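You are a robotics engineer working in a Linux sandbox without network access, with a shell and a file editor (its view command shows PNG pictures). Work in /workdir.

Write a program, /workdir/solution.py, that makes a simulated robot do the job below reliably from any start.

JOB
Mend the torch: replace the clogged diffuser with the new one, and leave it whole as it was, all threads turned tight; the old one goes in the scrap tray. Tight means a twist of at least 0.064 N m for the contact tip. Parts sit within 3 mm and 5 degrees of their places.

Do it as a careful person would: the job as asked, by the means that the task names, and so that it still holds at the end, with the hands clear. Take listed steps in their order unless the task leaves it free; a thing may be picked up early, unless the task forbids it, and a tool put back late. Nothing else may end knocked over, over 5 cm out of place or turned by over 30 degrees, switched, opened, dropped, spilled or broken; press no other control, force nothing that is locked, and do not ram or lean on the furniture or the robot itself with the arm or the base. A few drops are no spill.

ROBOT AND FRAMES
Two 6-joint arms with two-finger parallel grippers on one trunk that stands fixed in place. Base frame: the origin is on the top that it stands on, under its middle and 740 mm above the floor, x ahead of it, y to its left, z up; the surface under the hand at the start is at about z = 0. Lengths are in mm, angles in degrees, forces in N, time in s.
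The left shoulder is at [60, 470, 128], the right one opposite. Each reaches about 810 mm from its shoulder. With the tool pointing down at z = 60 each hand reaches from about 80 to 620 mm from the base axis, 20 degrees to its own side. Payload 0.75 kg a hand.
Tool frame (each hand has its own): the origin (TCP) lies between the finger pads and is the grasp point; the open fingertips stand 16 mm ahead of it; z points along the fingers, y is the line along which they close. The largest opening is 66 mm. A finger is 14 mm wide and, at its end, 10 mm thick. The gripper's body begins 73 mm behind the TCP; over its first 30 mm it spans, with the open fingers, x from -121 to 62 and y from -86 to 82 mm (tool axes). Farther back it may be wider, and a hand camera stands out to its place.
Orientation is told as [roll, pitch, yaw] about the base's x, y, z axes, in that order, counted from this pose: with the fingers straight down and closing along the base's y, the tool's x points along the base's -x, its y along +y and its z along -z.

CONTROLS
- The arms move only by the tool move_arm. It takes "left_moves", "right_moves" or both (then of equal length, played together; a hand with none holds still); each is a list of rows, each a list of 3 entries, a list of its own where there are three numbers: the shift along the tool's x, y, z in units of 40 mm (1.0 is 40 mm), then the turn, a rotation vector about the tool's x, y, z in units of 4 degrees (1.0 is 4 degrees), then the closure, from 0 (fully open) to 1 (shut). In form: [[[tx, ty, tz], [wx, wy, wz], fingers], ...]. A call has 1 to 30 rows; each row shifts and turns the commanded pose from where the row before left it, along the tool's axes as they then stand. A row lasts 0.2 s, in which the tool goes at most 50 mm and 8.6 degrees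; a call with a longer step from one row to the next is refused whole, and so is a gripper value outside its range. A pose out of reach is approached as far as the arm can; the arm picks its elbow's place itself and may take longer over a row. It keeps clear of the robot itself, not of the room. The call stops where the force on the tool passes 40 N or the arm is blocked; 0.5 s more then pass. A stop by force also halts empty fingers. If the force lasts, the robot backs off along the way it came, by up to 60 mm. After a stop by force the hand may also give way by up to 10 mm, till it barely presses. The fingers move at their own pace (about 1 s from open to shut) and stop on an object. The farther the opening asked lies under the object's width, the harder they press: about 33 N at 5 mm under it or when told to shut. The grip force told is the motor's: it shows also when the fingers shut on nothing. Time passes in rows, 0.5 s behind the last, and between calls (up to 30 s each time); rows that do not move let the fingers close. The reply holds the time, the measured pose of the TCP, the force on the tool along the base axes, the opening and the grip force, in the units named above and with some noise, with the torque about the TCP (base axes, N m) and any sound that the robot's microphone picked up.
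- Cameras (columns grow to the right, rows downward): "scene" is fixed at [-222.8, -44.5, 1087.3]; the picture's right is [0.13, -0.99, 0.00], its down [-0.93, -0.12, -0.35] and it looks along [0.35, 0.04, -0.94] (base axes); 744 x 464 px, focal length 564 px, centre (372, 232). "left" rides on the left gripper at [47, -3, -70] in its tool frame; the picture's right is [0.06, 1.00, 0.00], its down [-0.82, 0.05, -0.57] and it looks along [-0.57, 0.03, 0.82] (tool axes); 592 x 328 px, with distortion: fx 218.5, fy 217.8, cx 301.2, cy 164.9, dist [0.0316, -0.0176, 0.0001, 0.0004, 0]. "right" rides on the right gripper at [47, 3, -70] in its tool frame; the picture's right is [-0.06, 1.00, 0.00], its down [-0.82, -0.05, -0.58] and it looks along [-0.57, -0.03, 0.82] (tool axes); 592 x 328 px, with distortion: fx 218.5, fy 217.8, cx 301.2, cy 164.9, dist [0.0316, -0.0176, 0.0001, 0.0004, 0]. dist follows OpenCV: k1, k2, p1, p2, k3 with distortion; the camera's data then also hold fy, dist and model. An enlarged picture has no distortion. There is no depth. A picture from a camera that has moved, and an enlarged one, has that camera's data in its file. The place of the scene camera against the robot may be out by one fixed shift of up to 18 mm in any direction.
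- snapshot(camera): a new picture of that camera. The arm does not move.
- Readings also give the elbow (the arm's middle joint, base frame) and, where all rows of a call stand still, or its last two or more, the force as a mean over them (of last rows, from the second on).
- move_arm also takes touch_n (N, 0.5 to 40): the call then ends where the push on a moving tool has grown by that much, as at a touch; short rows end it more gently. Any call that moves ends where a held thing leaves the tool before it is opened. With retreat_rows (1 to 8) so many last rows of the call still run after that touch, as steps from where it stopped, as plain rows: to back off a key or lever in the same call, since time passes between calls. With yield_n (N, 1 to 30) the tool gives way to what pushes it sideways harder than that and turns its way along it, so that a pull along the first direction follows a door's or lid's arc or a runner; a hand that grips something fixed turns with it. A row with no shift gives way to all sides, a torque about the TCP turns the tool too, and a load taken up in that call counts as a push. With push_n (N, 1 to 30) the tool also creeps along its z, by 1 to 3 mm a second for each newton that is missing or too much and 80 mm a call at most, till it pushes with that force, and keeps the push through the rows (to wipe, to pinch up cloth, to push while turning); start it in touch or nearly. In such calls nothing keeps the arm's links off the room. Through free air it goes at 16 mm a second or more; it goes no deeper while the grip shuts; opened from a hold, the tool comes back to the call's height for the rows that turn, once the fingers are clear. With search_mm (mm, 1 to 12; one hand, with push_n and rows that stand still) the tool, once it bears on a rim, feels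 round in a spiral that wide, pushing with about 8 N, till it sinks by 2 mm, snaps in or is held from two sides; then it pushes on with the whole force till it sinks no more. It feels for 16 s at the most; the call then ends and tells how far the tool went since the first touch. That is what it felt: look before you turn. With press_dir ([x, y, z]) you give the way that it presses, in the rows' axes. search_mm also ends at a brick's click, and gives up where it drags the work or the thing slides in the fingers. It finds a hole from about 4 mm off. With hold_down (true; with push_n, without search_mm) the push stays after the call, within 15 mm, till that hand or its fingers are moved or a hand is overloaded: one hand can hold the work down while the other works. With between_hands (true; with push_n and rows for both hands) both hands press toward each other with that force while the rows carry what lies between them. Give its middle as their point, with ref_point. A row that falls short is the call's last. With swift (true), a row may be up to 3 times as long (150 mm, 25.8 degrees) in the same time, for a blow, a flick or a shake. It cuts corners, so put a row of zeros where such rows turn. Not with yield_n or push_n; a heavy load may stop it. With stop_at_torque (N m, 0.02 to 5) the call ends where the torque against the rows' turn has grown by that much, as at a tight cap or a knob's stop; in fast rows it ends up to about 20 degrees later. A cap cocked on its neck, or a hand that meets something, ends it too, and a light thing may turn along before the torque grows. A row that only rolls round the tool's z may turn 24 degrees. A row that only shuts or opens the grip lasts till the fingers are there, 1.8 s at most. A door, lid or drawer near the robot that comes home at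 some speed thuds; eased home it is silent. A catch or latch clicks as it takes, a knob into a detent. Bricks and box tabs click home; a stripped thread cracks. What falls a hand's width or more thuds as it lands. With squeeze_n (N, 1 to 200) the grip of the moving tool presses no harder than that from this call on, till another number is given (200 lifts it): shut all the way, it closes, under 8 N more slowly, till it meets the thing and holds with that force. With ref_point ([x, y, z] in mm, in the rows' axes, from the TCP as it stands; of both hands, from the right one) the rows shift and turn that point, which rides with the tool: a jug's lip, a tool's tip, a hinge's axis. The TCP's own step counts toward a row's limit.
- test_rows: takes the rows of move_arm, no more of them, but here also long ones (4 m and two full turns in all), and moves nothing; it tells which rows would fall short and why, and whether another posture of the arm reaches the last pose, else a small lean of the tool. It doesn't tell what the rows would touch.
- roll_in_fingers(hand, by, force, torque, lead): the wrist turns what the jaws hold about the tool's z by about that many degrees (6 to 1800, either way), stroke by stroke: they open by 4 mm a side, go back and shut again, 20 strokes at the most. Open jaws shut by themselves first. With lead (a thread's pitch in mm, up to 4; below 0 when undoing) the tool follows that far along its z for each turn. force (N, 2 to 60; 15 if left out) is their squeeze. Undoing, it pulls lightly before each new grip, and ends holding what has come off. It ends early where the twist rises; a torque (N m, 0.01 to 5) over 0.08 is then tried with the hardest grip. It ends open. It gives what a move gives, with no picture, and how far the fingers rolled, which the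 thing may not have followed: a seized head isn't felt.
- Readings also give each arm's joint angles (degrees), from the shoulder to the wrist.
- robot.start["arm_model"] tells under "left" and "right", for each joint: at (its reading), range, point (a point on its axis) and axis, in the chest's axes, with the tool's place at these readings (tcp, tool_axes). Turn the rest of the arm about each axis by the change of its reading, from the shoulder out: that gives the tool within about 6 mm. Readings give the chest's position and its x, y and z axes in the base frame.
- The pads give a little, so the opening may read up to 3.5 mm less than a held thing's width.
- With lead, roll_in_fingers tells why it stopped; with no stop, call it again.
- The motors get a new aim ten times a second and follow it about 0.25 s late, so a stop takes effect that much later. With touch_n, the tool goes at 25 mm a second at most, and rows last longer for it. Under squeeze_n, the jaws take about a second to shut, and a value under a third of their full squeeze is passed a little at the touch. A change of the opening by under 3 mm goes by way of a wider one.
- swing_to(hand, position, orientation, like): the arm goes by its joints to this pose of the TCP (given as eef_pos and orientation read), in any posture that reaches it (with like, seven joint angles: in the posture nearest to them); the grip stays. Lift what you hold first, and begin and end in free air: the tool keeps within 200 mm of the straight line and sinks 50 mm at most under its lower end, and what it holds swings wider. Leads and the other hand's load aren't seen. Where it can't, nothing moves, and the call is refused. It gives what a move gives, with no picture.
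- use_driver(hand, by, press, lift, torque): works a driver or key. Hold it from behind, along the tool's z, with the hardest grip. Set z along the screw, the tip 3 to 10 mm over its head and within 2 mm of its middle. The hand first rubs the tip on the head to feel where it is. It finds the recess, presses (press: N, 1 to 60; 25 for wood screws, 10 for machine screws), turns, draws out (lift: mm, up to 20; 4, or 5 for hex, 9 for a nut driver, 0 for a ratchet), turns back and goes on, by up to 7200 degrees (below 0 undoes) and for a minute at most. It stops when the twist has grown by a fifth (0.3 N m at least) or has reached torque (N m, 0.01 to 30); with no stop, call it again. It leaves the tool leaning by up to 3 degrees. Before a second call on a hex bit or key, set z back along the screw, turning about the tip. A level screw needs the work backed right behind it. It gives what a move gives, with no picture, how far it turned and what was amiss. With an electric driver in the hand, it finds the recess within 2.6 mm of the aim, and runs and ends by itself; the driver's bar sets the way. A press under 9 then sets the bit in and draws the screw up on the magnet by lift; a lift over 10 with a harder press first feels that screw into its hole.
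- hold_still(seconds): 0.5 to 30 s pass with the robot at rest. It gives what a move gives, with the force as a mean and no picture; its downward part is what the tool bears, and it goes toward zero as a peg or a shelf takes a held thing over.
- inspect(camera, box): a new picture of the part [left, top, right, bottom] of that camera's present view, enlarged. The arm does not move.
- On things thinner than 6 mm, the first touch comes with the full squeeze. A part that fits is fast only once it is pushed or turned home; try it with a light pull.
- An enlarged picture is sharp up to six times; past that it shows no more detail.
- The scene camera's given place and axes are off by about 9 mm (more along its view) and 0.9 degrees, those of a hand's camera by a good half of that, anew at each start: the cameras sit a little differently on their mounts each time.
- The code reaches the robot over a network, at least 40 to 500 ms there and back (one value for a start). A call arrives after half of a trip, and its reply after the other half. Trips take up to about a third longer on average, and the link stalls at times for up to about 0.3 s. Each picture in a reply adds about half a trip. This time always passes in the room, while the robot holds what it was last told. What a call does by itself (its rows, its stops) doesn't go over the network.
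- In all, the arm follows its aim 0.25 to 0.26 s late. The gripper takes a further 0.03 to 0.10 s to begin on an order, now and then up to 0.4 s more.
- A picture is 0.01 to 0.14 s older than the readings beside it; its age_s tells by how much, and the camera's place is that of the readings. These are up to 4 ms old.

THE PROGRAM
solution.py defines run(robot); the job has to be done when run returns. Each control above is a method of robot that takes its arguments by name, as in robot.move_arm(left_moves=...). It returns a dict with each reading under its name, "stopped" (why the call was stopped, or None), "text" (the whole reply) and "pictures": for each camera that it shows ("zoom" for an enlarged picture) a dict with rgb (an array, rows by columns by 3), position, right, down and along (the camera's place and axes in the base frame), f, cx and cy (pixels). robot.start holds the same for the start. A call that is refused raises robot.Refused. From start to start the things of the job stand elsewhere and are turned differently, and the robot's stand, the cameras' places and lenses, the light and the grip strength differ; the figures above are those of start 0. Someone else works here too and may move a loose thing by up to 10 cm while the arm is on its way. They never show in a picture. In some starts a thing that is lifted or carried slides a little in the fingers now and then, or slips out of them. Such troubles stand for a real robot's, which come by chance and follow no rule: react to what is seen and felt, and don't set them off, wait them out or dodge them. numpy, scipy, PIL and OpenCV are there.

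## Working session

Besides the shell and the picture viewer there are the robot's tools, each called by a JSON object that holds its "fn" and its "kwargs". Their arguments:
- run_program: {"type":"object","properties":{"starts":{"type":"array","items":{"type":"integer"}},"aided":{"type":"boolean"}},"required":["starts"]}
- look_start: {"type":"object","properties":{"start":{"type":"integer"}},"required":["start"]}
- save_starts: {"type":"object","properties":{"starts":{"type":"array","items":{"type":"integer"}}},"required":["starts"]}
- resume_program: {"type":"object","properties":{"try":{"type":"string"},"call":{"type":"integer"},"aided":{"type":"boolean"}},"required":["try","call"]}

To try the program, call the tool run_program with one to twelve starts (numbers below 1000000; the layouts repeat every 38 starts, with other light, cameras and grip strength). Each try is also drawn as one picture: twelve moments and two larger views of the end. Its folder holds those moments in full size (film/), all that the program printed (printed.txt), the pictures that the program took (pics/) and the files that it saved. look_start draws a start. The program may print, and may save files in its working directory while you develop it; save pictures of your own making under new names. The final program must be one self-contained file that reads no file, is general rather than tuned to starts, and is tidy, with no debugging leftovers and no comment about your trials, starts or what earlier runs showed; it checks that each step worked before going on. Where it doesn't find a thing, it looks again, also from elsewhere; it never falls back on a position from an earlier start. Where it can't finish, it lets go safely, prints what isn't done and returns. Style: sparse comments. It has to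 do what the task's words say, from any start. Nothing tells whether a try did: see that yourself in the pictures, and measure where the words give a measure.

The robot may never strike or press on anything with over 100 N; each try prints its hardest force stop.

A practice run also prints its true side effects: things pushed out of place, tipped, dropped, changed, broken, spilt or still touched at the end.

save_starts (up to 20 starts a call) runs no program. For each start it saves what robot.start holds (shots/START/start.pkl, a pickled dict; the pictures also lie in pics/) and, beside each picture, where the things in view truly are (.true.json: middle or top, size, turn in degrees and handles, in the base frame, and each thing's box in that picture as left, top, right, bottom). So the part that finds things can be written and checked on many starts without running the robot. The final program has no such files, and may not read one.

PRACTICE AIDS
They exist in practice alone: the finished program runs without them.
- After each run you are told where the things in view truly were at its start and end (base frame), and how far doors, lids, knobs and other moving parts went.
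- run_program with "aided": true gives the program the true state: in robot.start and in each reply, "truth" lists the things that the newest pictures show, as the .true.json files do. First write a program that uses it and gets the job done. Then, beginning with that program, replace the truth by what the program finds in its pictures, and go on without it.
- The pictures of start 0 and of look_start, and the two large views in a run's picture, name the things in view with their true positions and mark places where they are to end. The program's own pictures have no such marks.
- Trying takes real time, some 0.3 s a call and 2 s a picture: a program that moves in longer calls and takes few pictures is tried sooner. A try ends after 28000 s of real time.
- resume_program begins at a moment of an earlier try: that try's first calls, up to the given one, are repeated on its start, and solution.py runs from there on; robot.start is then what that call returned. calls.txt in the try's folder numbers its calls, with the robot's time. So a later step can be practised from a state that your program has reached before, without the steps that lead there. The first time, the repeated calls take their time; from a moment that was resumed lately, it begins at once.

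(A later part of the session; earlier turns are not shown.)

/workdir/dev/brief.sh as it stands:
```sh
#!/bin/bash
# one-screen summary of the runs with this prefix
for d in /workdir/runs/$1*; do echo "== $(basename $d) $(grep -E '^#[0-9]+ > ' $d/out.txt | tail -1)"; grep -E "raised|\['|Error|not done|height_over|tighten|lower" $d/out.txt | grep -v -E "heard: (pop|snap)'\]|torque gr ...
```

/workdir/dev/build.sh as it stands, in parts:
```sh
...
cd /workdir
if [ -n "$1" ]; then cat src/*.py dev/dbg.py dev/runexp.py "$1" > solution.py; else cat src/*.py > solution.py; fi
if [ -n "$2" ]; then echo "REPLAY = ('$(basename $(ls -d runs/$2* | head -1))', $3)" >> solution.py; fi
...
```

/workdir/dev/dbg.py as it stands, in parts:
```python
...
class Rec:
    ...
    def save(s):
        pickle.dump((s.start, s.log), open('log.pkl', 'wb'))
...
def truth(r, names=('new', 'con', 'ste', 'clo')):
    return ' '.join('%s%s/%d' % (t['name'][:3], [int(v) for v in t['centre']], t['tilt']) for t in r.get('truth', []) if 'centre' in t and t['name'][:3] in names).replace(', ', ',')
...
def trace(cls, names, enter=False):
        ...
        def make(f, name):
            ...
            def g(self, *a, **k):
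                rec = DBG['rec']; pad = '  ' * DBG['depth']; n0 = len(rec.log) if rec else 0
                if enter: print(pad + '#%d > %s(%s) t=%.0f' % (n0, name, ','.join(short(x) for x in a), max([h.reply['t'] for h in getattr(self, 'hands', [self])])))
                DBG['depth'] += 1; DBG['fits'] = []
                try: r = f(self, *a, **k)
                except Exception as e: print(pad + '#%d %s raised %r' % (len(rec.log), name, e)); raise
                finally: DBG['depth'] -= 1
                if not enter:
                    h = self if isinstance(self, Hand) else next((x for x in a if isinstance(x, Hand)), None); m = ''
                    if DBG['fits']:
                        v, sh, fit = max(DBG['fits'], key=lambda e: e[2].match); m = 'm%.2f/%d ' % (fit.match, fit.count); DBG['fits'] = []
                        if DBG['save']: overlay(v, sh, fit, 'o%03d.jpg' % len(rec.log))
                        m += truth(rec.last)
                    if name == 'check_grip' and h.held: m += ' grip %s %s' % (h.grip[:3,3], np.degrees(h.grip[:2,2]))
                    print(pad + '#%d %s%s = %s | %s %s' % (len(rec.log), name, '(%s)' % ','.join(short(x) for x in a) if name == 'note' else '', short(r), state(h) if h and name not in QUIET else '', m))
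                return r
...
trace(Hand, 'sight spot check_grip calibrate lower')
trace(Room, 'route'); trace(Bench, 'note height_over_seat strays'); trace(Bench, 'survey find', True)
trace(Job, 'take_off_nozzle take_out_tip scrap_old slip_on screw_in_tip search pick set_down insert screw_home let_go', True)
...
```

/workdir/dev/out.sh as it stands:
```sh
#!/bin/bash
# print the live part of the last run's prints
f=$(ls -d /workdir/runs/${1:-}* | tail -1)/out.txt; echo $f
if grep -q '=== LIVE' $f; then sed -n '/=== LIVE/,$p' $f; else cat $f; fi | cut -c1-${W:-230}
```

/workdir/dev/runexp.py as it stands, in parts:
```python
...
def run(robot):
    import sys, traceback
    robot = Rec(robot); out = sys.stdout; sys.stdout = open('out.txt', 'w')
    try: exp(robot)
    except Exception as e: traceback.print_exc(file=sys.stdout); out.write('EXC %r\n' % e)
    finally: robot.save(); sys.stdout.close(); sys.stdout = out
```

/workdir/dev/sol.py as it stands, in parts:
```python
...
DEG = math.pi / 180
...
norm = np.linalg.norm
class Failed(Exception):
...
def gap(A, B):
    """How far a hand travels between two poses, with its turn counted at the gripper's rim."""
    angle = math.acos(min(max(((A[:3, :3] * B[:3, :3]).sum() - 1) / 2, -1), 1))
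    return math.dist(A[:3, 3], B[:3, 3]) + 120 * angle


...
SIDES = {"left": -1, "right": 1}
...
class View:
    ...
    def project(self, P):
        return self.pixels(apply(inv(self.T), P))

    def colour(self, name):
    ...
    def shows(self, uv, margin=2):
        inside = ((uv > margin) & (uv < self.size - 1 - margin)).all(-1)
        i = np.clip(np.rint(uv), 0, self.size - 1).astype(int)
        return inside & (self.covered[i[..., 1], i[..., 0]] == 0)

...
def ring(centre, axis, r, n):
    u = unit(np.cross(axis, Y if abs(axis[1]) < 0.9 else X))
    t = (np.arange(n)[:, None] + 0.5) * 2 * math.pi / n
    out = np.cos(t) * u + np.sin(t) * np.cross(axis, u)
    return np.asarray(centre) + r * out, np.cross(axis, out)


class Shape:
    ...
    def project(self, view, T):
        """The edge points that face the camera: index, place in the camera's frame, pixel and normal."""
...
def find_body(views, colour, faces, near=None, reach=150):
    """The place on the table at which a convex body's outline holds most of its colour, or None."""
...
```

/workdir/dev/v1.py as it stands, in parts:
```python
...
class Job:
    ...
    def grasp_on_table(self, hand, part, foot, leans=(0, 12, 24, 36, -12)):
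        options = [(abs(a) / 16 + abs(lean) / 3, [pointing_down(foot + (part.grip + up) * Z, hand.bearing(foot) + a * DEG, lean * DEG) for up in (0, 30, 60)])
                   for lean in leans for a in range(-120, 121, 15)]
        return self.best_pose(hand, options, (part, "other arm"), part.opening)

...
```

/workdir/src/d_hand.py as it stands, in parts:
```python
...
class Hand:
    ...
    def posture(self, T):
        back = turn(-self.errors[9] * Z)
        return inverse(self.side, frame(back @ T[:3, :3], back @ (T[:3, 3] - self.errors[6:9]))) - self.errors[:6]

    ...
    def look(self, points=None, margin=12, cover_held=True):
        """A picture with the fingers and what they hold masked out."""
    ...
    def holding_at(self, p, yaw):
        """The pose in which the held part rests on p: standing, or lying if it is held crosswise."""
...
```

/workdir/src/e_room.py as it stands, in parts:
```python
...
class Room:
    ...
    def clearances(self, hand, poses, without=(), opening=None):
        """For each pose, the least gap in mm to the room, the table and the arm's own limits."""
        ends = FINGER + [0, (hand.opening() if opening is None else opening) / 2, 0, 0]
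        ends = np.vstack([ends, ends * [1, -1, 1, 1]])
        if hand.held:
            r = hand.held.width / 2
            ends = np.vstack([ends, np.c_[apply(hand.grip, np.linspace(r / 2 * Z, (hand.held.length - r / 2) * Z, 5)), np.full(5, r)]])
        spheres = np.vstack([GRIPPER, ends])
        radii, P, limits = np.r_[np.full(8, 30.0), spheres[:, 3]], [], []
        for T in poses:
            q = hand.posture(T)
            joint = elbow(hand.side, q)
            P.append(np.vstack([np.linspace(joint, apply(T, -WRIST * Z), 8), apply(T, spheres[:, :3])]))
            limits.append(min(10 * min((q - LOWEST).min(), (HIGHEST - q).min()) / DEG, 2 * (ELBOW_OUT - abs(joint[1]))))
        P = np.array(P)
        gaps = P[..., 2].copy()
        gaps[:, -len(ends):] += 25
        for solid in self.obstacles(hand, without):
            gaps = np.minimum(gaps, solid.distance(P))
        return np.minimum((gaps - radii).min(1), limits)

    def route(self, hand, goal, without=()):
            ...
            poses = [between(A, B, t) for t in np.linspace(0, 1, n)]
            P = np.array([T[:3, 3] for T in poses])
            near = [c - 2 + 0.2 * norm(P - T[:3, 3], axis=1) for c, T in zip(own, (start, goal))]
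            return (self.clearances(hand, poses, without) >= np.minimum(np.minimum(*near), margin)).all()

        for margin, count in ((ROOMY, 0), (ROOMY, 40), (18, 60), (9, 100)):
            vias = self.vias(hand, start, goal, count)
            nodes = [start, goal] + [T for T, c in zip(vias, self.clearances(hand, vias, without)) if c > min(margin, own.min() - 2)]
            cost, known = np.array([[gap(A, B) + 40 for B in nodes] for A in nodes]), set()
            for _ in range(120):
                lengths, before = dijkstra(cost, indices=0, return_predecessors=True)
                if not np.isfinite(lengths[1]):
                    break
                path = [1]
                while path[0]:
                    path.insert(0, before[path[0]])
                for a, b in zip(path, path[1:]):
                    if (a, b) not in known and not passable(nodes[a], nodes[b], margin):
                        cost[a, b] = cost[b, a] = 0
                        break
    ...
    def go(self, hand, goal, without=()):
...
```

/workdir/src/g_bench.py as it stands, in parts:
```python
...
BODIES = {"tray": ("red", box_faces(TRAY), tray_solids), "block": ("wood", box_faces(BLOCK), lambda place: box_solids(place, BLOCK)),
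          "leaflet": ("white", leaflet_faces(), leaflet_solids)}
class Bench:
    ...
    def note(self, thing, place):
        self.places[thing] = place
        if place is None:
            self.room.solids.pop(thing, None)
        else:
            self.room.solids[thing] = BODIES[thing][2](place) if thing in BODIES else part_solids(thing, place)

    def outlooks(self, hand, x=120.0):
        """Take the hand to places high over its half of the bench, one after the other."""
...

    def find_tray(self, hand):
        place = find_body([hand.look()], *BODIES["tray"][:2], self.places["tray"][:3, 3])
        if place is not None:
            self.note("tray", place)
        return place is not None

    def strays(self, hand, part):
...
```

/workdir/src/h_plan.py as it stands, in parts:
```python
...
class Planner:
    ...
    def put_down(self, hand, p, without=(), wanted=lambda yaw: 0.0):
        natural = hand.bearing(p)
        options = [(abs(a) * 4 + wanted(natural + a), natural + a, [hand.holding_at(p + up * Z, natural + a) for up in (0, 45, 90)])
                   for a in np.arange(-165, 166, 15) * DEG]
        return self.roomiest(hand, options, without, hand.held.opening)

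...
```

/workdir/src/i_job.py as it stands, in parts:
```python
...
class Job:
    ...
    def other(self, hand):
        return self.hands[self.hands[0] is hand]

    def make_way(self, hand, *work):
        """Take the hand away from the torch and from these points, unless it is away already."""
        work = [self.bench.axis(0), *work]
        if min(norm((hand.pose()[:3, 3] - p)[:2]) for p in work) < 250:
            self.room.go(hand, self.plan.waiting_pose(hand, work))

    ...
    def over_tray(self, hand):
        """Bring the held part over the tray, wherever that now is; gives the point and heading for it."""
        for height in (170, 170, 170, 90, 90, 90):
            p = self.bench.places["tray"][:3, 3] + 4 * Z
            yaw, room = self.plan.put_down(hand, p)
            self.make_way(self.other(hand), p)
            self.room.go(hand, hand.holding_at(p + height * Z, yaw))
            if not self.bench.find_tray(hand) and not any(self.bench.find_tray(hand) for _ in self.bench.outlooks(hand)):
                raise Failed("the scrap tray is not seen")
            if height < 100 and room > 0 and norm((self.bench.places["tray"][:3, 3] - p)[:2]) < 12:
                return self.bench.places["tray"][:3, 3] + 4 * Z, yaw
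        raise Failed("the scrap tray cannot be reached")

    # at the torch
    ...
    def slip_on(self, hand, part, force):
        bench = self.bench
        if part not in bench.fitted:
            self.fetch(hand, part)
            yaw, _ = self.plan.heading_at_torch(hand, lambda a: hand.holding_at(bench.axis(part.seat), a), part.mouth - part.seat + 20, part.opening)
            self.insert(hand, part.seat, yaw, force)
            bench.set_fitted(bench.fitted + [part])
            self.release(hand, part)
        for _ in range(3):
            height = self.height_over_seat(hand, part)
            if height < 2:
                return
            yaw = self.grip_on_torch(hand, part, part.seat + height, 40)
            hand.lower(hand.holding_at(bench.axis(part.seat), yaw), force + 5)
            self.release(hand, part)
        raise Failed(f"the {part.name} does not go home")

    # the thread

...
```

```bash
cd /workdir; W=170 dev/out.sh 025_start5 | grep -v -E "route|sight" | head -120
```

```text
/workdir/runs/025_start5/out.txt
#0 > survey() t=0
  #4 calibrate = True |  m0.97/68 new[192,221,11]/0 con[105,-40,179]/0 ste[105,-40,163]/0
  #19 calibrate = True |  m0.99/68 new[192,221,11]/0 con[105,-40,179]/0 ste[105,-40,163]/0
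  #30 note(tray,[ 84.9 222.1   0. ]@90) = None |  
  #30 note(block,[83.2 92.3  0. ]@92) = None |  
  #30 note(leaflet,[-210.  -127.3    0. ]@104) = None |  
  #30 note(new diffuser,[192.1 220.2   0. ]@0) = None |  
#30 > take_off_nozzle(r) t=58
  #30 heading_at_torch = (1.47,51.57) |  
  #39 grip = None | r [102.2 -37.7 175.2] yaw 85 tilt [-0.1 -0.1] sup -0.2 tz 0.00 w 25.5 foot [102.1 -38.  125. ] 
  #40 ['heard: pop']
  #41 check_grip = 0.80 |  m0.96/101 new[192,221,11]/0 con[105,-40,179]/0 ste[105,-41,264]/1 clo[105,-40,156]/0 grip [-0.6 -0.1 50.1] [1.3 0.1]
    #41 grasp = (([ 220. -240.    0.]@0,[ 220. -240.   53.]@55),21.37) |  
  #41 free_spot = ([ 220. -240.    0.],0.96) |  
  #41 > set_down(r,[ 220. -240.    0.],0.96) t=92
    #44 check_grip = 0.51 |  m0.91/101 new[192,221,11]/0 con[105,-40,179]/0 ste[222,-244,84]/1 grip [-0.7  0.  50.6] [ 1. -0.]
    #55 lower = 0.96 | r [ 221.3 -239.7   51.7] yaw 55 tilt [-0.5 -0.9] sup 2.8 tz -0.04 w 25.5 foot [ 221.3 -239.9    1.1] 
    #55 note(nozzle,[ 221.3 -239.9    0. ]@0) = None |  
    #58 spot = [ 221. -240.    0.]@0 | r [ 219.  -239.6  112.5] yaw 56 tilt [-1.8 -2.1] sup -3.6 tz 0.02 w 46.2 m0.84/120 new[192,221,11]/0 con[105,-40,179]/0 ste[223,-24
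    #58 note(nozzle,[ 221. -240.    0.]@0) = None |  
#58 > take_out_tip(r) t=115
  #58 heading_at_torch = (0.43,29.75) |  
  #80 comes_free = False | r [101.9 -38.3 188.6] yaw 144 tilt [-0.  -0.4] sup 8.0 tz -0.03 w 11.5 
  #96 comes_free = False | r [100.9 -37.6 186.6] yaw 145 tilt [-0.1 -0.4] sup -1.4 tz -0.02 w 11.2 
  #102 comes_free = False | r [100.7 -37.5 189.1] yaw 145 tilt [ 0.1 -0. ] sup 0.4 tz -0.01 w 11.6 
  #108 comes_free = False | r [100.9 -37.8 188.8] yaw 145 tilt [0.  0.1] sup 0.2 tz -0.01 w 11.3 
  #114 comes_free = False | r [101.  -37.7 189.1] yaw 145 tilt [ 0.1 -0.2] sup -0.4 tz -0.04 w 11.3 
  #120 comes_free = False | r [100.3 -37.4 189. ] yaw 144 tilt [0.1 0.2] sup -1.9 tz -0.05 w 11.2 
  #126 comes_free = False | r [101.5 -37.7 189.3] yaw 145 tilt [ 0.1 -0.1] sup 1.4 tz 0.01 w 11.5 
  #132 comes_free = False | r [101.2 -37.9 189.3] yaw 145 tilt [-0.  -0.1] sup 0.4 tz -0.03 w 11.3 
  #140 comes_free = False | r [102.1 -38.4 189.6] yaw 144 tilt [-0.2 -0.4] sup -0.4 tz -0.03 w 11.2 
  #146 comes_free = False | r [101.1 -37.8 190.8] yaw 144 tilt [-0.4 -0.1] sup 1.6 tz -0.05 w 11.6 
  #152 comes_free = False | r [100.5 -37.1 191.8] yaw 144 tilt [-0.5 -0.1] sup 1.6 tz 0.01 w 11.0 
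  #158 comes_free = False | r [100.4 -37.2 191.3] yaw 144 tilt [-0.4 -0.3] sup 0.4 tz -0.03 w 11.6 
  #164 comes_free = True | r [100.8 -39.1 197.5] yaw 144 tilt [-0.  -0.4] sup -3.0 tz 0.01 w 11.6 
  #166 check_grip = 0.45 |  m1.00/76 new[192,221,11]/0 con[106,-42,212]/1 ste[223,-242,38]/0 clo[105,-40,156]/0 grip [ 0.4 -0.1 27.3] [0.1 0.1]
#168 > scrap_old(l) t=259
  #168 heading_at_torch = (-1.49,44.45) |  
  #183 grip = None | l [102.4 -37.6 165.9] yaw -85 tilt [-0.   0.4] sup -0.0 tz -0.03 w 16.7 foot [102.4 -38.  145. ] 
  #185 check_grip = 2.07 |  m0.84/61 new[192,221,11]/0 con[266,-273,133]/0 ste[223,-242,38]/0 clo[105,-40,200]/1 grip [-1.4  0.2 22.8] [-0.7 -0.4]
  #186 check_grip = 0.03 |  m0.87/61 new[192,221,11]/0 con[266,-273,133]/0 ste[223,-242,38]/0 clo[105,-40,200]/1 grip [-1.4  0.2 22.7] [-0.7 -0.4]
  #188 note(tray,[ 80.3 223.4   0. ]@92) = None |  
  #191 note(tray,[ 81.1 223.1   0. ]@91) = None |  
  #194 note(tray,[ 82.6 224.8   0. ]@89) = None |  
  #198 note(tray,[ 78.3 224.    0. ]@94) = None |  
  #198 > set_down(l,[ 78.3 224.    4. ],-2.79) t=319
    #200 check_grip = 0.17 |  m0.75/60 new[192,221,11]/0 con[265,-273,132]/0 ste[223,-242,38]/0 clo[84,221,66]/1 grip [-1.4  0.2 22.9] [-0.8 -0.4]
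    #212 lower = -2.30 | l [ 79.7 223.3  24.7] yaw -160 tilt [-1.  -0.1] sup 5.4 tz 0.00 w 16.6 foot [ 78.1 222.6   1.8] 
    #212 note(clogged diffuser,[ 78.1 222.6   4. ]@0) = None |  
    #215 spot = [ 79.  222.8   4. ]@0 | l [ 78.9 227.9  64.2] yaw -160 tilt [-1.2  1.4] sup -4.1 tz 0.01 w 37.5 m0.91/85 new[192,221,11]/0 con[265,-273,132]/0 ste[223,-24
    #215 note(clogged diffuser,[ 79.  222.8   4. ]@0) = None |  
#215 > slip_on(l,new diffuser,5.00) t=337
  #215 grasp = (([192.1 220.2   0. ]@0,[192.1 220.2  21. ]@-42),29.88) |  
  #215 > pick(l,new diffuser,[192.1 220.2   0. ]@0,[192.1 220.2  21. ]@-42) t=337
    #220 spot = [188.4 223.4   0. ]@0 | l [189.4 219.4  92.2] yaw -42 tilt [1.3 0.9] sup -1.9 tz 0.03 w 37.5 m0.99/85 new[192,221,11]/0 con[265,-273,132]/0 ste[223,-242,3
    #224 spot = [188.8 223.    0. ]@0 | l [189.  223.3  55.1] yaw -42 tilt [-0.1 -0.3] sup 1.6 tz -0.02 w 37.5 m0.91/85 new[192,221,11]/0 con[265,-273,132]/0 ste[223,-242
    #226 spot = [189.2 223.1   0. ]@0 | l [189.  223.5  22.2] yaw -42 tilt [-0.1  0.4] sup 3.0 tz 0.03 w 37.5 m0.82/85 new[192,221,11]/0 con[265,-273,132]/0 ste[223,-242,
    #227 grip = None | l [188.8 224.   21. ] yaw -42 tilt [0.  0.4] sup 6.6 tz 0.03 w 16.6 foot [189.5 223.5   0. ] 
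    #227 note(new diffuser,None) = None |  
    #229 check_grip = 1.40 |  m0.88/57 new[190,226,50]/2 con[265,-273,132]/0 ste[223,-242,38]/0 clo[83,220,15]/0 grip [-0.7  0.1 22.4] [-0.7 -0.1]
  #230 check_grip = 0.07 |  m0.83/59 new[190,226,50]/2 con[265,-273,132]/0 ste[223,-242,38]/0 clo[83,220,15]/0 grip [-0.7  0.2 22.4] [-0.8 -0.3]
  #230 heading_at_torch = (-1.49,30.20) |  
  #230 > insert(l,145.00,-1.49,5.00) t=356
    #234 check_grip = 0.06 |  m0.88/58 new[104,-39,211]/1 con[265,-273,132]/0 ste[223,-242,38]/0 clo[83,220,15]/0 grip [-0.6  0.1 22.4] [-0.9 -0.3]
    #253 lower = -1.95 | l [101.8 -37.5 165.4] yaw -85 tilt [-0.3 -1.3] sup -0.9 tz 0.01 w 16.6 foot [101.9 -38.6 143. ] 
  #257 height_over_seat = 0.08 |  m0.93/85 new[105,-40,156]/0 con[265,-273,132]/0 ste[223,-242,38]/0 clo[83,220,15]/0
#257 > screw_in_tip(r) t=385
  #259 check_grip = 0.44 |  m0.96/75 new[105,-40,156]/0 con[265,-273,132]/0 ste[223,-242,38]/0 clo[83,220,15]/0 grip [ 0.7 -0.2 27. ] [0.1 0.3]
  #259 heading_at_torch = (0.43,29.92) |  
  #259 > insert(r,163.00,2.52,4.00) t=386
    #265 check_grip = 0.34 |  m0.97/76 new[105,-40,156]/0 con[106,-38,209]/2 ste[223,-242,38]/0 clo[83,220,15]/0 grip [ 0.5 -0.1 27.3] [-0.   0.1]
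    #282 lower = 0.10 | r [101.6 -38.1 190.4] yaw 145 tilt [-0.2  0.1] sup 3.5 tz 0.02 w 11.6 foot [102.  -38.2 163.1] 
  #285 comes_free = False | r [104.3 -38.1 189.9] yaw 25 tilt [-0.1 -0.6] sup 8.4 tz 0.00 w 11.6 foot [103.8 -38.8 162.6] 
  #287 > screw_home(r) t=425
    #287 heading_at_torch = (0.43,29.75) |  
    #289 height_over_seat = 1.23 |  m0.93/46 new[105,-40,156]/0 con[105,-40,183]/0 ste[223,-242,38]/0 clo[83,220,15]/0
    #357 ['stopped in row 3 (right hand): the torque grew by the amount asked; the commanded pose is now the measured one']
    #360 tighten = True | r [101.9 -38.3 187. ] yaw 138 tilt [ 0.2 -0. ] sup 0.6 tz 0.29 w 11.5 
    #364 height_over_seat = -1.33 |  m0.93/46 new[105,-40,156]/0 con[105,-40,179]/0 ste[223,-242,38]/0 clo[83,220,15]/0
#364 > slip_on(r,nozzle,18.00) t=541
  #364 grasp = (([ 221. -240.    0.]@0,[ 221. -240.   53.]@55),62.00) |  
  #364 > pick(r,nozzle,[ 221. -240.    0.]@0,[ 221. -240.   53.]@55) t=541
    #368 spot = [ 224.1 -240.7    0. ]@0 | r [ 221.7 -241.4  145.9] yaw 55 tilt [-0.1  0.6] sup 2.1 tz -0.04 w 45.7 m0.88/120 new[105,-40,156]/0 con[105,-40,179]/0 ste[22
    #371 spot = [ 223.6 -240.7    0. ]@0 | r [ 223.5 -240.1  106.8] yaw 55 tilt [ 0.1 -0.2] sup 1.6 tz -0.01 w 45.7 m0.88/120 new[105,-40,156]/0 con[105,-40,179]/0 ste[22
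    #374 spot = [ 222.9 -241.     0. ]@0 | r [ 223.3 -240.2   52.5] yaw 55 tilt [0.1 0.1] sup 0.1 tz 0.03 w 45.7 m0.93/120 new[105,-40,156]/0 con[105,-40,179]/0 ste[223,-
    #375 grip = None | r [ 223.6 -240.4   52.4] yaw 55 tilt [-0.1  0.2] sup 4.6 tz -0.05 w 25.3 foot [ 222.9 -241.     0. ] 
    #375 note(nozzle,None) = None |  
    #377 check_grip = 0.58 |  m0.93/102 new[105,-40,156]/0 con[105,-40,179]/0 ste[220,-247,77]/1 clo[83,220,15]/0 grip [ 0.4 -0.1 52.1] [0.3 0.1]
  #378 check_grip = 0.07 |  m0.95/102 new[105,-40,156]/0 con[105,-40,179]/0 ste[220,-247,78]/1 clo[83,220,15]/0 grip [ 0.4 -0.1 52.1] [0.3 0.1]
  #378 heading_at_torch = (1.47,8.20) |  
  #378 > insert(r,125.00,1.47,18.00) t=559
    #382 check_grip = 0.52 |  m0.96/101 new[105,-40,156]/0 con[105,-40,179]/0 ste[105,-39,260]/1 clo[83,220,15]/0 grip [ 0.6 -0.2 51.6] [0.6 0.2]
      #409 ['heard: snap']
    #415 lower = -0.60 | r [102.2 -36.2 175.7] yaw 85 tilt [-0.2 -1.3] sup 5.3 tz -0.06 w 25.3 foot [102.2 -38.  124.2] 
  #419 height_over_seat = 2.41 |  m0.70/121 new[105,-40,156]/0 con[105,-40,179]/0 ste[105,-39,164]/2 clo[83,220,15]/0
  #419 heading_at_torch = (1.47,52.35) |  
  #430 grip = None | r [102.1 -38.2 182.9] yaw 85 tilt [0.  0.3] sup 0.9 tz -0.01 w 25.3 foot [102.1 -38.  127.4] 
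  #449 lower = -0.20 | r [101.9 -37.5 180.2] yaw 85 tilt [ 0.2 -0.2] sup 1.6 tz -0.08 w 25.3 foot [102.1 -37.8 124.7] 
  #453 height_over_seat = 1.90 |  m0.79/121 new[105,-40,156]/0 con[105,-40,179]/0 ste[105,-39,163]/2 clo[83,220,15]/0
The torch is mended.
```

```bash
cd /workdir && dev/brief.sh 025; cat runs/025_start1/printed.txt | head
```

```text
== 025_start1 #459 > slip_on(l,nozzle,18.00) t=768
#59 lower = -1.08 | l [299.9 240.8  66.5] yaw 76 tilt [ 0.  -0.4] sup 0.1 tz 0.02 w 25.0 foot [300.  240.6  -1. ] 
#63 take_out_tip raised Failed('the left arm finds no clear way')
#65 take_out_tip raised Failed('the left arm finds no clear way')
#67 take_out_tip raised Failed('the left arm finds no clear way')
#207 scrap_old raised Failed('the scrap tray cannot be reached')
#223 scrap_old raised Failed('the scrap tray cannot be reached')
#237 scrap_old raised Failed('the scrap tray cannot be reached')
#252 scrap_old raised Failed('the scrap tray cannot be reached')
#278 lower = -3.75 | r [ 164.8 -262.7   25.9] yaw 63 tilt [0.5 0.5] sup 7.1 tz 0.02 w 16.7 foot [ 165.5 -261.7    0.4] 
#323 lower = -0.56 | r [146.6  -5.5 161.4] yaw 79 tilt [-0.3 -1.2] sup 4.2 tz -0.03 w 16.9 foot [146.6  -5.6 144.4] 
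#327 height_over_seat = -0.22 |  m0.96/85
#356 lower = -0.30 | l [146.8  -5.5 193.1] yaw -20 tilt [ 0.1 -0.8] sup -3.5 tz 0.02 w 11.5 foot [147.3  -5.9 162.7] 
#363 height_over_seat = 2.26 |  m1.00/46
#455 tighten = True | l [147.2  -5.8 190.1] yaw -23 tilt [ 0.1 -0.3] sup 4.0 tz 0.24 w 11.4 
== 025_start15 #381 > slip_on(l,nozzle,18.00) t=540
#59 lower = 0.52 | l [ 42.5 180.   55.3] yaw -94 tilt [0.2 0.5] sup 4.3 tz 0.04 w 25.4 foot [ 42.4 179.6   0.5] 
#204 lower = -1.05 | r [ 164.2 -265.7   25.9] yaw -163 tilt [-0.9 -0.3] sup 5.5 tz 0.00 w 16.6 foot [ 162.6 -266.3    3. ] 
#213 pick raised Lost('the new diffuser was lost')
#213 slip_on raised Lost('the new diffuser was lost')
#254 lower = -1.47 | r [141.   -9.3 163.6] yaw 80 tilt [0.1 1.4] sup 1.1 tz 0.00 w 16.4 foot [141.1  -7.9 143.5] 
#258 height_over_seat = -0.18 |  m0.99/85
#280 lower = -0.42 | l [141.1  -8.2 190.4] yaw -20 tilt [ 0.1 -1.3] sup -3.3 tz 0.04 w 11.5 foot [142.1  -8.8 162.6] 
#287 height_over_seat = 1.74 |  m0.98/46
#377 tighten = True | l [141.8  -8.8 188.7] yaw -25 tilt [ 0.1 -0.1] sup 0.6 tz 0.30 w 11.6 
#381 height_over_seat = 0.41 |  m0.93/46
#396 ['left hand out of reach, approached as far as the arm can: row 15 (row 15: joint 5 at its end (1 is at the shou']
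#443 lower = 0.26 | l [142.3 -10.4 176.5] yaw -80 tilt [-0.9  1.7] sup 2.3 tz -0.01 w 25.2 foot [141.7  -8.8 125.4] 
#447 height_over_seat = -1.30 |  m0.73/121
== 025_start5 #364 > slip_on(r,nozzle,18.00) t=541
#55 lower = 0.96 | r [ 221.3 -239.7   51.7] yaw 55 tilt [-0.5 -0.9] sup 2.8 tz -0.04 w 25.5 foot [ 221.3 -239.9    1.1] 
#212 lower = -2.30 | l [ 79.7 223.3  24.7] yaw -160 tilt [-1.  -0.1] sup 5.4 tz 0.00 w 16.6 foot [ 78.1 222.6   1.8] 
#253 lower = -1.95 | l [101.8 -37.5 165.4] yaw -85 tilt [-0.3 -1.3] sup -0.9 tz 0.01 w 16.6 foot [101.9 -38.6 143. ] 
#257 height_over_seat = 0.08 |  m0.93/85
#282 lower = 0.10 | r [101.6 -38.1 190.4] yaw 145 tilt [-0.2  0.1] sup 3.5 tz 0.02 w 11.6 foot [102.  -38.2 163.1] 
#289 height_over_seat = 1.23 |  m0.93/46
#360 tighten = True | r [101.9 -38.3 187. ] yaw 138 tilt [ 0.2 -0. ] sup 0.6 tz 0.29 w 11.5 
#364 height_over_seat = -1.33 |  m0.93/46
#415 lower = -0.60 | r [102.2 -36.2 175.7] yaw 85 tilt [-0.2 -1.3] sup 5.3 tz -0.06 w 25.3 foot [102.2 -38.  124.2] 
#419 height_over_seat = 2.41 |  m0.70/121
#449 lower = -0.20 | r [101.9 -37.5 180.2] yaw 85 tilt [ 0.2 -0.2] sup 1.6 tz -0.08 w 25.3 foot [102.1 -37.8 124.7] 
#453 height_over_seat = 1.90 |  m0.79/121
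```

```bash
cd /workdir && W=200 dev/out.sh 025_start1 | head -0; sed -n 1,400p runs/025_start1/out.txt | sed -e 's/ new\[.*//' -e 's/ con\[.*//' -e 's/ ste\[.*//' | grep -v -E "sight|comes_free" | cut -c1-170 | sed -n 1,140p
```

```text
#0 > survey() t=0
  #0 route = ([ 250. -290.  325.]@45) |  
  #1 route = ([317.4 375.5 351.3]@-26,[120. 225. 312.]@-80/12) |  
  #5 calibrate = True |  m0.99/68
  #6 route = ([120. 120. 312.]@-85) |  
  #9 route = ([120. 140. 312.]@-45) |  
  #12 route = ([120. 140. 312.]@-125) |  
  #15 route = ([250. 290. 325.]@-45) |  
  #16 route = ([ 120. -225.  312.]@80/12) |  
  #19 calibrate = True |  m0.93/68
  #20 route = ([ 120. -120.  312.]@85) |  
  #23 route = ([ 120. -140.  312.]@45) |  
  #26 route = ([ 120. -140.  312.]@125) |  
  #29 route = ([ 250. -290.  325.]@45) |  
  #30 note(tray,[ 168.5 -263.9    0. ]@90) = None |  
  #30 note(block,[ 168.9 -134.7    0. ]@93) = None |  
  #30 note(leaflet,[381.3 -43.2   0. ]@96) = None |  
  #30 note(new diffuser,[224.2  93.9   0. ]@0) = None |  
#30 > take_off_nozzle(l) t=63
  #30 heading_at_torch = (-1.39,57.07) |  
  #31 route = ([146.9  -5.9 237. ]@-80) |  
  #43 grip = None | l [146.7  -5.4 179.3] yaw -80 tilt [ 0.  -0.2] sup 0.1 tz -0.01 w 25.1 foot [146.8  -5.9 125. ] 
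  #44 ['heard: pop']
  #45 check_grip = 11.41 |  m0.96/110
    #45 grasp = (([340. 260.   0.]@0,[340. 260.  53.]@-27),5.81) |  
    #45 grasp = (([320. 280.   0.]@0,[320. 280.  53.]@-36),5.81) |  
    #45 grasp = (([360. 260.   0.]@0,[360. 260.  53.]@-35),5.81) |  
    #45 grasp = (([340. 280.   0.]@0,[340. 280.  53.]@-34),5.81) |  
    #45 grasp = (([320. 300.   0.]@0,[320. 300.  53.]@-33),5.81) |  
    #45 grasp = (([360. 280.   0.]@0,[360. 280.  53.]@-32),5.81) |  
    #45 grasp = (([340. 300.   0.]@0,[340. 300.  53.]@-31),5.81) |  
    #45 grasp = (([300. 280.   0.]@0,[300. 280.  53.]@-38),5.81) |  
    #45 grasp = (([360. 300.   0.]@0,[360. 300.  53.]@-30),5.81) |  
    #45 grasp = (([320. 260.   0.]@0,[320. 260.  53.]@-19),5.72) |  
    #45 grasp = (([300. 260.   0.]@0,[300. 260.  53.]@-21),5.81) |  
    #45 grasp = (([ 20. 160.   0.]@0,[ 20. 160.  53.]@-97),5.81) |  
    #45 grasp = (([ 20. 140.   0.]@0,[ 20. 140.  53.]@-77),5.81) |  
    #45 grasp = (([300. 300.   0.]@0,[300. 300.  53.]@-35),5.81) |  
    #45 grasp = (([280. 260.   0.]@0,[280. 260.  53.]@-24),5.81) |  
    #45 grasp = (([280. 280.   0.]@0,[280. 280.  53.]@-41),5.81) |  
    #45 grasp = (([ 20. 180.   0.]@0,[ 20. 180.  53.]@-98),5.81) |  
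    #45 grasp = (([280. 300.   0.]@0,[280. 300.  53.]@-38),5.81) |  
    #45 grasp = (([340. 240.   0.]@0,[340. 240.  53.]@-59/36),16.98) |  
    #45 grasp = (([260. 260.   0.]@0,[260. 260.  53.]@-26),5.81) |  
    #45 grasp = (([320. 240.   0.]@0,[320. 240.  53.]@-61/36),16.98) |  
    #45 grasp = (([300. 240.   0.]@0,[300. 240.  53.]@-64/36),16.98) |  
    #45 grasp = (([260. 280.   0.]@0,[260. 280.  53.]@-44),5.81) |  
    #45 grasp = (([ 40. 200.   0.]@0,[ 40. 200.  53.]@-94),5.81) |  
    #45 grasp = (([260. 300.   0.]@0,[260. 300.  53.]@-40),5.81) |  
    #45 grasp = (([ 20. 120.   0.]@0,[ 20. 120.  53.]@-67),5.81) |  
    #45 grasp = (([ 20. 200.   0.]@0,[ 20. 200.  53.]@-98),5.81) |  
    #45 grasp = (([240. 260.   0.]@0,[240. 260.  53.]@-29),5.81) |  
  #45 free_spot = ([300. 240.   0.],1.33) |  
  #45 > set_down(l,[300. 240.   0.],1.33) t=97
    #45 route = ([177.1  52.5 284.5]@-72/6,[283.3 244.  260.5]@76,[288.2 250.3 155.6]@76,[300.2 241.7 110.7]@76) |  
    #51 check_grip = 1.81 |  m0.92/112
    #59 lower = -1.08 | l [299.9 240.8  66.5] yaw 76 tilt [ 0.  -0.4] sup 0.1 tz 0.02 w 25.0 foot [300.  240.6  -1. ] 
    #59 note(nozzle,[300.  240.6   0. ]@0) = None |  
    #62 spot = [300.6 240.4   0. ]@0 | l [299.7 243.3 125.2] yaw 77 tilt [-0.8  0.8] sup -3.0 tz 0.04 w 46.2 m0.96/121
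    #62 note(nozzle,[300.6 240.4   0. ]@0) = None |  
#62 > take_out_tip(l) t=157
  #62 heading_at_torch = (-2.44,63.50) |  
  #63 route = None |  
#63 take_out_tip raised Failed('the left arm finds no clear way')
#64 > take_out_tip(l) t=174
  #64 heading_at_torch = (-2.44,63.50) |  
  #65 route = None |  
#65 take_out_tip raised Failed('the left arm finds no clear way')
#66 > take_out_tip(l) t=190
  #66 heading_at_torch = (-2.44,63.50) |  
  #67 route = None |  
#67 take_out_tip raised Failed('the left arm finds no clear way')
#68 > take_out_tip(l) t=206
  #68 heading_at_torch = (-2.44,63.50) |  
  #69 route = ([238.3 139.8 312.6]@-94/18,[146.9  -5.9 235. ]@-140) |  
  #176 check_grip = 0.34 |  m0.99/79
  #176 route = ([340.1 394.9 230. ]@-15,[340.1 394.9 140. ]@-15) |  
#178 > scrap_old(r) t=371
  #178 heading_at_torch = (1.39,44.45) |  
  #179 route = ([146.9  -5.9 203. ]@79) |  
  #191 grip = None | r [146.8  -5.6 165.8] yaw 79 tilt [0.3 0.1] sup 0.3 tz -0.03 w 16.7 foot [146.8  -5.9 145. ] 
  #193 check_grip = 2.71 |  m0.85/59
  #194 check_grip = 0.12 |  m0.85/62
  #194 route = ([ 168.6 -262.5  197.1]@-88) |  
  #197 note(tray,[ 168.5 -262.4    0. ]@91) = None |  
  #197 route = ([ 168.6 -260.9  197.1]@-88) |  
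  #199 note(tray,[ 168.  -265.9    0. ]@90) = None |  
  #199 route = ([ 168.  -264.4  197.1]@-88) |  
  #201 note(tray,[ 167.8 -267.2    0. ]@93) = None |  
  #201 route = ([ 167.9 -265.7  117.1]@-88) |  
  #203 note(tray,[ 167.4 -254.7    0. ]@90) = None |  
  #203 route = ([ 166.7 -253.4  117.1]@-57) |  
  #205 note(tray,[ 166.6 -267.5    0. ]@91) = None |  
  #205 route = ([ 166.6 -266.   117.1]@-88) |  
  #207 note(tray,[ 167.5 -253.8    0. ]@97) = None |  
#207 scrap_old raised Failed('the scrap tray cannot be reached')
#208 > scrap_old(r) t=421
  #209 check_grip = 0.87 |  m0.76/59
  #209 route = ([ 181.8 -258.8  187. ]@-54,[ 167.3 -253.9  196.5]@49) |  
  #213 note(tray,[ 168.8 -266.7    0. ]@90) = None |  
  #213 route = ([ 168.6 -266.9  196.5]@62) |  
  #215 note(tray,[ 167.  -265.1    0. ]@93) = None |  
  #215 route = ([ 166.9 -265.3  196.5]@62) |  
  #217 note(tray,[ 165.2 -265.1    0. ]@92) = None |  
  #217 route = ([ 165.  -265.3  116.5]@63) |  
  #219 note(tray,[ 166.  -265.9    0. ]@90) = None |  
  #219 route = ([ 165.9 -266.   116.5]@63) |  
  #221 note(tray,[ 166.6 -263.8    0. ]@89) = None |  
  #221 route = ([ 166.4 -263.9  116.5]@63) |  
  #223 note(tray,[ 165.9 -266.8    0. ]@93) = None |  
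#223 scrap_old raised Failed('the scrap tray cannot be reached')
#224 > scrap_old(r) t=448
  #225 check_grip = 0.08 |  m0.83/59
  #225 route = ([ 165.7 -266.9  196.4]@62) |  
  #227 note(tray,[ 168.3 -267.7    0. ]@94) = None |  
  #227 route = ([ 168.1 -267.8  196.4]@62) |  
  #229 note(tray,[ 166.2 -266.1    0. ]@90) = None |  
  #229 route = ([ 166.  -266.2  196.4]@62) |  
  #231 note(tray,[ 167.4 -265.2    0. ]@87) = None |  
  #231 route = ([ 167.2 -265.3  116.4]@62) |  
  #233 note(tray,[ 166.7 -277.2    0. ]@76) = None |  
  #233 route = ([ 166.5 -277.2  116.4]@61) |  
  #235 note(tray,[ 164.8 -265.     0. ]@90) = None |  
  #235 route = ([ 164.6 -265.1  116.4]@63) |  
  #237 note(tray,[ 165.7 -263.8    0. ]@91) = None |  
#237 scrap_old raised Failed('the scrap tray cannot be reached')
#238 > scrap_old(r) t=464
  #239 check_grip = 1.86 |  m0.82/61
  #239 route = ([ 172.3 -263.2  159.4]@63,[ 165.7 -263.7  198.3]@63) |  
  #242 note(tray,[ 165.4 -263.4    0. ]@91) = None |  
  #242 route = ([ 165.4 -263.3  198.3]@63) |  
  #244 note(tray,[ 167.9 -267.3    0. ]@88) = None |  
  #244 route = ([ 167.9 -267.2  198.3]@62) |  
  #246 note(tray,[ 166.6 -269.6    0. ]@91) = None |  
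  #246 route = ([ 166.6 -269.5  118.3]@62) |  
  #248 note(tray,[ 165.6 -264.9    0. ]@91) = None |  
  #248 route = ([ 165.6 -264.8  118.3]@63) |  
  #250 note(tray,[ 166.1 -266.2    0. ]@91) = None |  
  #250 route = ([ 166.  -266.1  118.3]@63) |  
  #252 note(tray,[ 165.8 -264.9    0. ]@91) = None |  
```

```bash
cd /workdir && grep -E "check_grip" runs/025_start1/out.txt | sed -e 's/ new\[[^ ]*//' -e 's/ ste\[[^ ]*//' | cut -c1-170; grep -E "check_grip|search|strays|find|spot|note" runs/025_start15/out.txt | sed -e 's/ ste\[[^ ]*//' | cut -c1-200 | sed -n 14,60p
```

```text
  #45 check_grip = 11.41 |  m0.96/110 con[145,-10,179]/0 clo[145,-10,156]/0 grip [ 0.1  0.  65.7] [ 1.4 -0.2]
    #51 check_grip = 1.81 |  m0.92/112 con[145,-10,179]/0 grip [-0.3  0.1 67.4] [ 0.4 -0.2]
  #176 check_grip = 0.34 |  m0.99/79 con[143,-10,216]/1 clo[145,-10,156]/0 grip [-0.4  0.2 28.7] [-0.2 -0.4]
  #193 check_grip = 2.71 |  m0.85/59 con[347,387,135]/1 clo[144,-9,205]/1 grip [-1. -0. 23.] [-0.9 -0.1]
  #194 check_grip = 0.12 |  m0.85/62 con[347,387,135]/1 clo[144,-9,205]/1 grip [-1.1 -0.  23.2] [-0.9 -0.2]
  #209 check_grip = 0.87 |  m0.76/59 con[347,387,135]/1 clo[167,-263,110]/1 grip [-0.6  0.  22.5] [ 0.9 -0.2]
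  #225 check_grip = 0.08 |  m0.83/59 con[347,387,134]/1 clo[164,-270,105]/2 grip [-0.6 -0.  22.4] [ 1.1 -0.3]
  #239 check_grip = 1.86 |  m0.82/61 con[347,386,134]/1 clo[161,-273,105]/1 grip [-0.5  0.  24.3] [ 1.2 -0.3]
  #254 check_grip = 0.43 |  m0.74/62 con[347,386,134]/1 clo[162,-269,107]/1 grip [-0.6 -0.  24.7] [ 1.1 -0.3]
    #266 check_grip = 0.84 |  m0.71/63 con[347,386,134]/1 clo[165,-265,64]/1 grip [-0.8 -0.  25.5] [-0.7 -0.3]
    #301 check_grip = 0.73 |  m0.85/54 con[347,386,134]/1 clo[164,-265,15]/0 grip [-0.2  0.1 17.4] [0.5 0.1]
  #302 check_grip = 0.04 |  m0.93/54 con[347,386,134]/1 clo[164,-265,15]/0 grip [-0.2  0.  17.4] [0.5 0.1]
    #306 check_grip = 0.47 |  m0.85/54 con[347,386,134]/1 clo[164,-265,15]/0 grip [-0.2 -0.  16.9] [1.2 0. ]
  #329 check_grip = 1.58 |  m0.97/80 con[347,386,134]/1 clo[164,-265,15]/0 grip [-0.3  0.3 30.3] [-0.1 -0.6]
    #335 check_grip = 0.15 |  m0.98/81 con[147,-10,218]/1 clo[164,-265,15]/0 grip [-0.4  0.3 30.4] [-0.  -0.5]
    #473 check_grip = 1.42 |  m0.95/99 con[145,-10,179]/0 clo[164,-265,15]/0 grip [-11.1   0.3  51.4] [12.3 -0.3]
  #474 check_grip = 0.10 |  m0.93/99 con[145,-10,179]/0 clo[164,-265,15]/0 grip [-11.2   0.4  51.5] [12.3 -0.3]
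    #478 check_grip = 0.79 |  m0.93/99 con[145,-10,179]/0 clo[164,-265,15]/0 grip [-10.5   0.   51.7] [12.  -0.1]
  #185 note(tray,[ 164.7 -269.     0. ]@89) = None |  
  #187 note(tray,[ 161.7 -267.3    0. ]@91) = None |  
  #189 note(tray,[ 168.8 -264.8    0. ]@85) = None |  
  #191 note(tray,[ 163.5 -266.9    0. ]@92) = None |  
    #193 check_grip = 0.11 |  m0.82/60 new[64,-192,11]/0 clo[166,-268,61]/1 grip [-1.4  0.1 23. ] [-1.1  0.3]
    #204 note(clogged diffuser,[ 162.5 -266.4    4. ]@0) = None |  
    #207 spot = [ 163.1 -266.3    4. ]@0 | r [ 162.4 -269.1   66.8] yaw -162 tilt [-1.9 -1.4] sup -3.6 tz 0.01 w 37.8 m0.89/85 new[64,-192,11]/0 clo[163,-268,15]/0
    #207 note(clogged diffuser,[ 163.1 -266.3    4. ]@0) = None |  
    #211 spot = [  62.3 -190.2    0. ]@0 | r [  63.5 -186.    92.9] yaw 129 tilt [0.1 0.8] sup 2.5 tz 0.04 w 37.8 m0.93/85 new[64,-192,11]/0 clo[163,-268,15]/0
    #213 spot = None | r [  63.3 -190.4   52.4] yaw 129 tilt [-0.1  0. ] sup 2.4 tz 0.00 w 37.8 m0.01/78 new[124,-158,11]/0 clo[163,-268,15]/0
#213 > search(r,new diffuser,[  64.2 -189.2    0. ]) t=320
  #213 note(new diffuser,None) = None |  
  #217 > find(r,new diffuser,[  64.2 -189.2    0. ]) t=329
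    #218 strays = ([ 224.9 -270.5   10. ],[ 124.3 -154.    10. ],[ 183.  -338.9   10. ],[ 149.9 -197.4   10. ],[ 167.3 -104.9   10. ],[ -52.4 -145.3   10. ]) |  
    #219 spot = None | r [ 115.6 -223.8  318.3] yaw 81 tilt [ -1.1 -10.5] sup -0.3 tz 0.07 w 65.6 m0.66/87 new[124,-158,11]/0 con[226,235,134]/1 clo[163,-268,15]/0
    #220 spot = [ 123.8 -156.7    0. ]@0 | r [ 115.6 -223.8  318.3] yaw 81 tilt [ -1.1 -10.5] sup -0.3 tz 0.07 w 65.6 m0.77/86 new[124,-158,11]/0 con[226,235,134]/1 clo[163,-268,15]/0
    #220 note(new diffuser,[ 123.8 -156.7    0. ]@0) = None |  
    #223 spot = [ 123.  -155.7    0. ]@0 | r [ 126.7 -156.1   90.9] yaw 18 tilt [0.7 0.5] sup 2.5 tz -0.01 w 38.0 m0.94/86 new[124,-158,11]/0 con[226,235,134]/1 clo[163,-268,15]/0
    #225 spot = [ 122.5 -155.3    0. ]@0 | r [ 124.  -155.    54.8] yaw 18 tilt [-0.1  0.2] sup 2.4 tz 0.03 w 38.0 m0.95/85 new[124,-158,11]/0 con[226,235,134]/1 clo[163,-268,15]/0
    #227 spot = [ 122.8 -154.9    0. ]@0 | r [ 122.9 -155.1   20.7] yaw 19 tilt [ 0.1 -0.1] sup 1.9 tz -0.01 w 38.0 m0.87/85 new[124,-158,11]/0 con[226,235,134]/1 clo[163,-268,15]/0
    #228 note(new diffuser,None) = None |  
    #230 check_grip = 1.37 |  m0.84/56 new[122,-162,48]/2 con[226,235,134]/1 clo[163,-268,15]/0 grip [-1.2  0.1 20.8] [-1.5  0. ]
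  #231 check_grip = 0.05 |  m0.83/58 new[122,-162,49]/2 con[226,235,134]/1 clo[163,-268,15]/0 grip [-1.2  0.1 20.8] [-1.5 -0. ]
    #235 check_grip = 0.79 |  m0.79/57 new[146,-10,200]/0 con[226,235,134]/1 clo[163,-268,15]/0 grip [-0.9  0.1 20.1] [-1.   0.3]
  #260 check_grip = 0.38 |  m0.88/73 new[145,-10,156]/0 con[226,235,134]/1 clo[163,-268,15]/0 grip [-0.9  0.3 27.8] [-0.  -0.7]
    #265 check_grip = 0.06 |  m0.97/73 new[145,-10,156]/0 con[143,-14,206]/0 clo[163,-268,15]/0 grip [-0.8  0.3 27.8] [-0.2 -0.8]
    #385 spot = [ 44.2 179.9   0. ]@0 | l [ 42.6 179.9 147. ] yaw -94 tilt [ 0.1 -0.9] sup 2.8 tz -0.02 w 45.5 m0.83/121 new[145,-10,156]/0 con[145,-10,179]/0 clo[163,-268,15]/0
    #387 spot = [ 44.2 179.7   0. ]@0 | l [ 43.2 179.1 106.9] yaw -94 tilt [-0.   0.1] sup 2.7 tz 0.03 w 45.5 m0.80/121 new[145,-10,156]/0 con[145,-10,179]/0 clo[163,-268,15]/0
    #391 spot = [ 44.2 179.8   0. ]@0 | l [ 44.1 179.5  51.6] yaw -94 tilt [-0.1  0.2] sup 2.2 tz 0.00 w 45.5 m0.90/121 new[145,-10,156]/0 con[145,-10,179]/0 clo[163,-268,15]/0
    #392 note(nozzle,None) = None |  
    #394 check_grip = 1.70 |  m0.98/99 new[145,-10,156]/0 con[145,-10,179]/0 clo[163,-268,15]/0 grip [ 0.4  0.1 49.6] [ 1.  -0.4]
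  #395 check_grip = 0.07 |  m0.97/99 new[145,-10,156]/0 con[145,-10,179]/0 clo[163,-268,15]/0 grip [ 0.4  0.1 49.5] [ 1.  -0.4]
    #398 check_grip = 1.74 |  m0.97/101 new[145,-10,156]/0 con[145,-10,179]/0 clo[163,-268,15]/0 grip [ 0.   0.3 51.2] [ 1.3 -0.6]
```

```bash
cd /workdir && python3 - <<'EOF'
import re
def sub(f, a, b):
    s = open(f).read(); assert s.count(a) == 1, (f, a, s.count(a)); open(f, 'w').write(s.replace(a, b))
sub('src/e_room.py', "        if hand.held:\n            r = hand.held.width / 2", "        if hand.held and hand.held not in without:\n            r = hand.held.width / 2")
sub('src/e_room.py', """            cost, known = np.array([[gap(A, B) + 40 for B in nodes] for A in nodes]), set()
""", """            cost, known = np.array([[gap(A, B) + 40 for B in nodes] for A in nodes]), set()
            rolls = np.array([hand.posture(T)[5] for T in nodes])
            cost[np.abs(rolls[:, None] - rolls) > 165 * DEG] = 0
""")
sub('src/h_plan.py', "for up in (0, 45, 90)])", "for up in (0, 30, 60)])")
sub('src/i_job.py', '''        for height in (170, 170, 170, 90, 90, 90):
            p = self.bench.places["tray"][:3, 3] + 4 * Z
            yaw, room = self.plan.put_down(hand, p)
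            self.make_way(self.other(hand), p)
            self.room.go(hand, hand.holding_at(p + height * Z, yaw))
            if not self.bench.find_tray(hand) and not any(self.bench.find_tray(hand) for _ in self.bench.outlooks(hand)):
                raise Failed("the scrap tray is not seen")
            if height < 100 and room > 0 and norm((self.bench.places["tray"][:3, 3] - p)[:2]) < 12:
                return self.bench.places["tray"][:3, 3] + 4 * Z, yaw
        raise Failed("the scrap tray cannot be reached")
''', '''        for _ in range(3):
            p = self.bench.places["tray"][:3, 3] + 4 * Z
            yaw, _ = self.plan.put_down(hand, p)
            self.make_way(self.other(hand), p)
            self.room.go(hand, hand.holding_at(p + 60 * Z, yaw))
            if self.bench.tray_is_at(hand, p):
                return p, yaw
            self.bench.find_again(hand, "tray")
        raise Failed("the scrap tray is not where it is seen")
''')
sub('src/g_bench.py', '''    def find_tray(self, hand):
        place = find_body([hand.look()], *BODIES["tray"][:2], self.places["tray"][:3, 3])
        if place is not None:
            self.note("tray", place)
        return place is not None
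''', '''    def tray_is_at(self, hand, p):
        view = hand.look()
        uv = view.project(ring(p, Z, 36, 48)[0])
        i = np.rint(uv[view.shows(uv)]).astype(int)
        return len(i) > 10 and view.colour("green")[i[:, 1], i[:, 0]].mean() < 0.05 and view.colour("red")[i[:, 1], i[:, 0]].mean() > 0.5

    def find_again(self, hand, name):
        views = [hand.look() for _ in self.outlooks(hand)]
        place = find_body(views, *BODIES[name][:2], self.places[name][:3, 3])
        if place is None:
            raise Failed(f"the {name} is not seen")
        self.note(name, place)
''')
sub('dev/dbg.py', "trace(Bench, 'note height_over_seat strays')", "trace(Bench, 'note height_over_seat strays tray_is_at')")
sub('dev/runexp.py', "    finally: robot.save();", """    finally:
        print('max elbow', [max(abs(e[3][n + '_elbow'][1]) for e in robot.log if n + '_elbow' in e[3]) for n in SIDES], 'final', {k: (t['centre'], t['tilt']) for k, t in robot.truth.items() if k in ('new', 'con', 'ste', 'clo')})
        robot.save();""")
EOF
sed -i 's/height_over|tighten|lower"/height_over|tighten|lower|max elbow|tray_is_at = F"/' dev/brief.sh
cat > dev/tr.sh <<'EOF'
#!/bin/bash
# troubles only
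for d in /workdir/runs/$1*; do echo "== $(basename $d) $(grep -E '^#[0-9]+ > ' $d/out.txt | tail -1 | cut -c1-50) $(grep -E 'mended|Stopped' $d/out.txt)"; grep -E "raised|\['|Error|max elbow|tray_is_at = F|check_grip = (None|[4-9]\.|[1-9][0-9])" $d/out.txt | grep -v -E "heard: (pop|snap)'\]|torque grew" | sed -e 's/^ *//' -e 's/ new\[.*grip/ grip/' -e 's/ con\[.*grip/ grip/'| cut -c1-${W:-200} | head -${N:-12}; done
EOF
chmod +x dev/tr.sh; dev/build.sh dev/e0.py && echo ok
```

```text
ok
```

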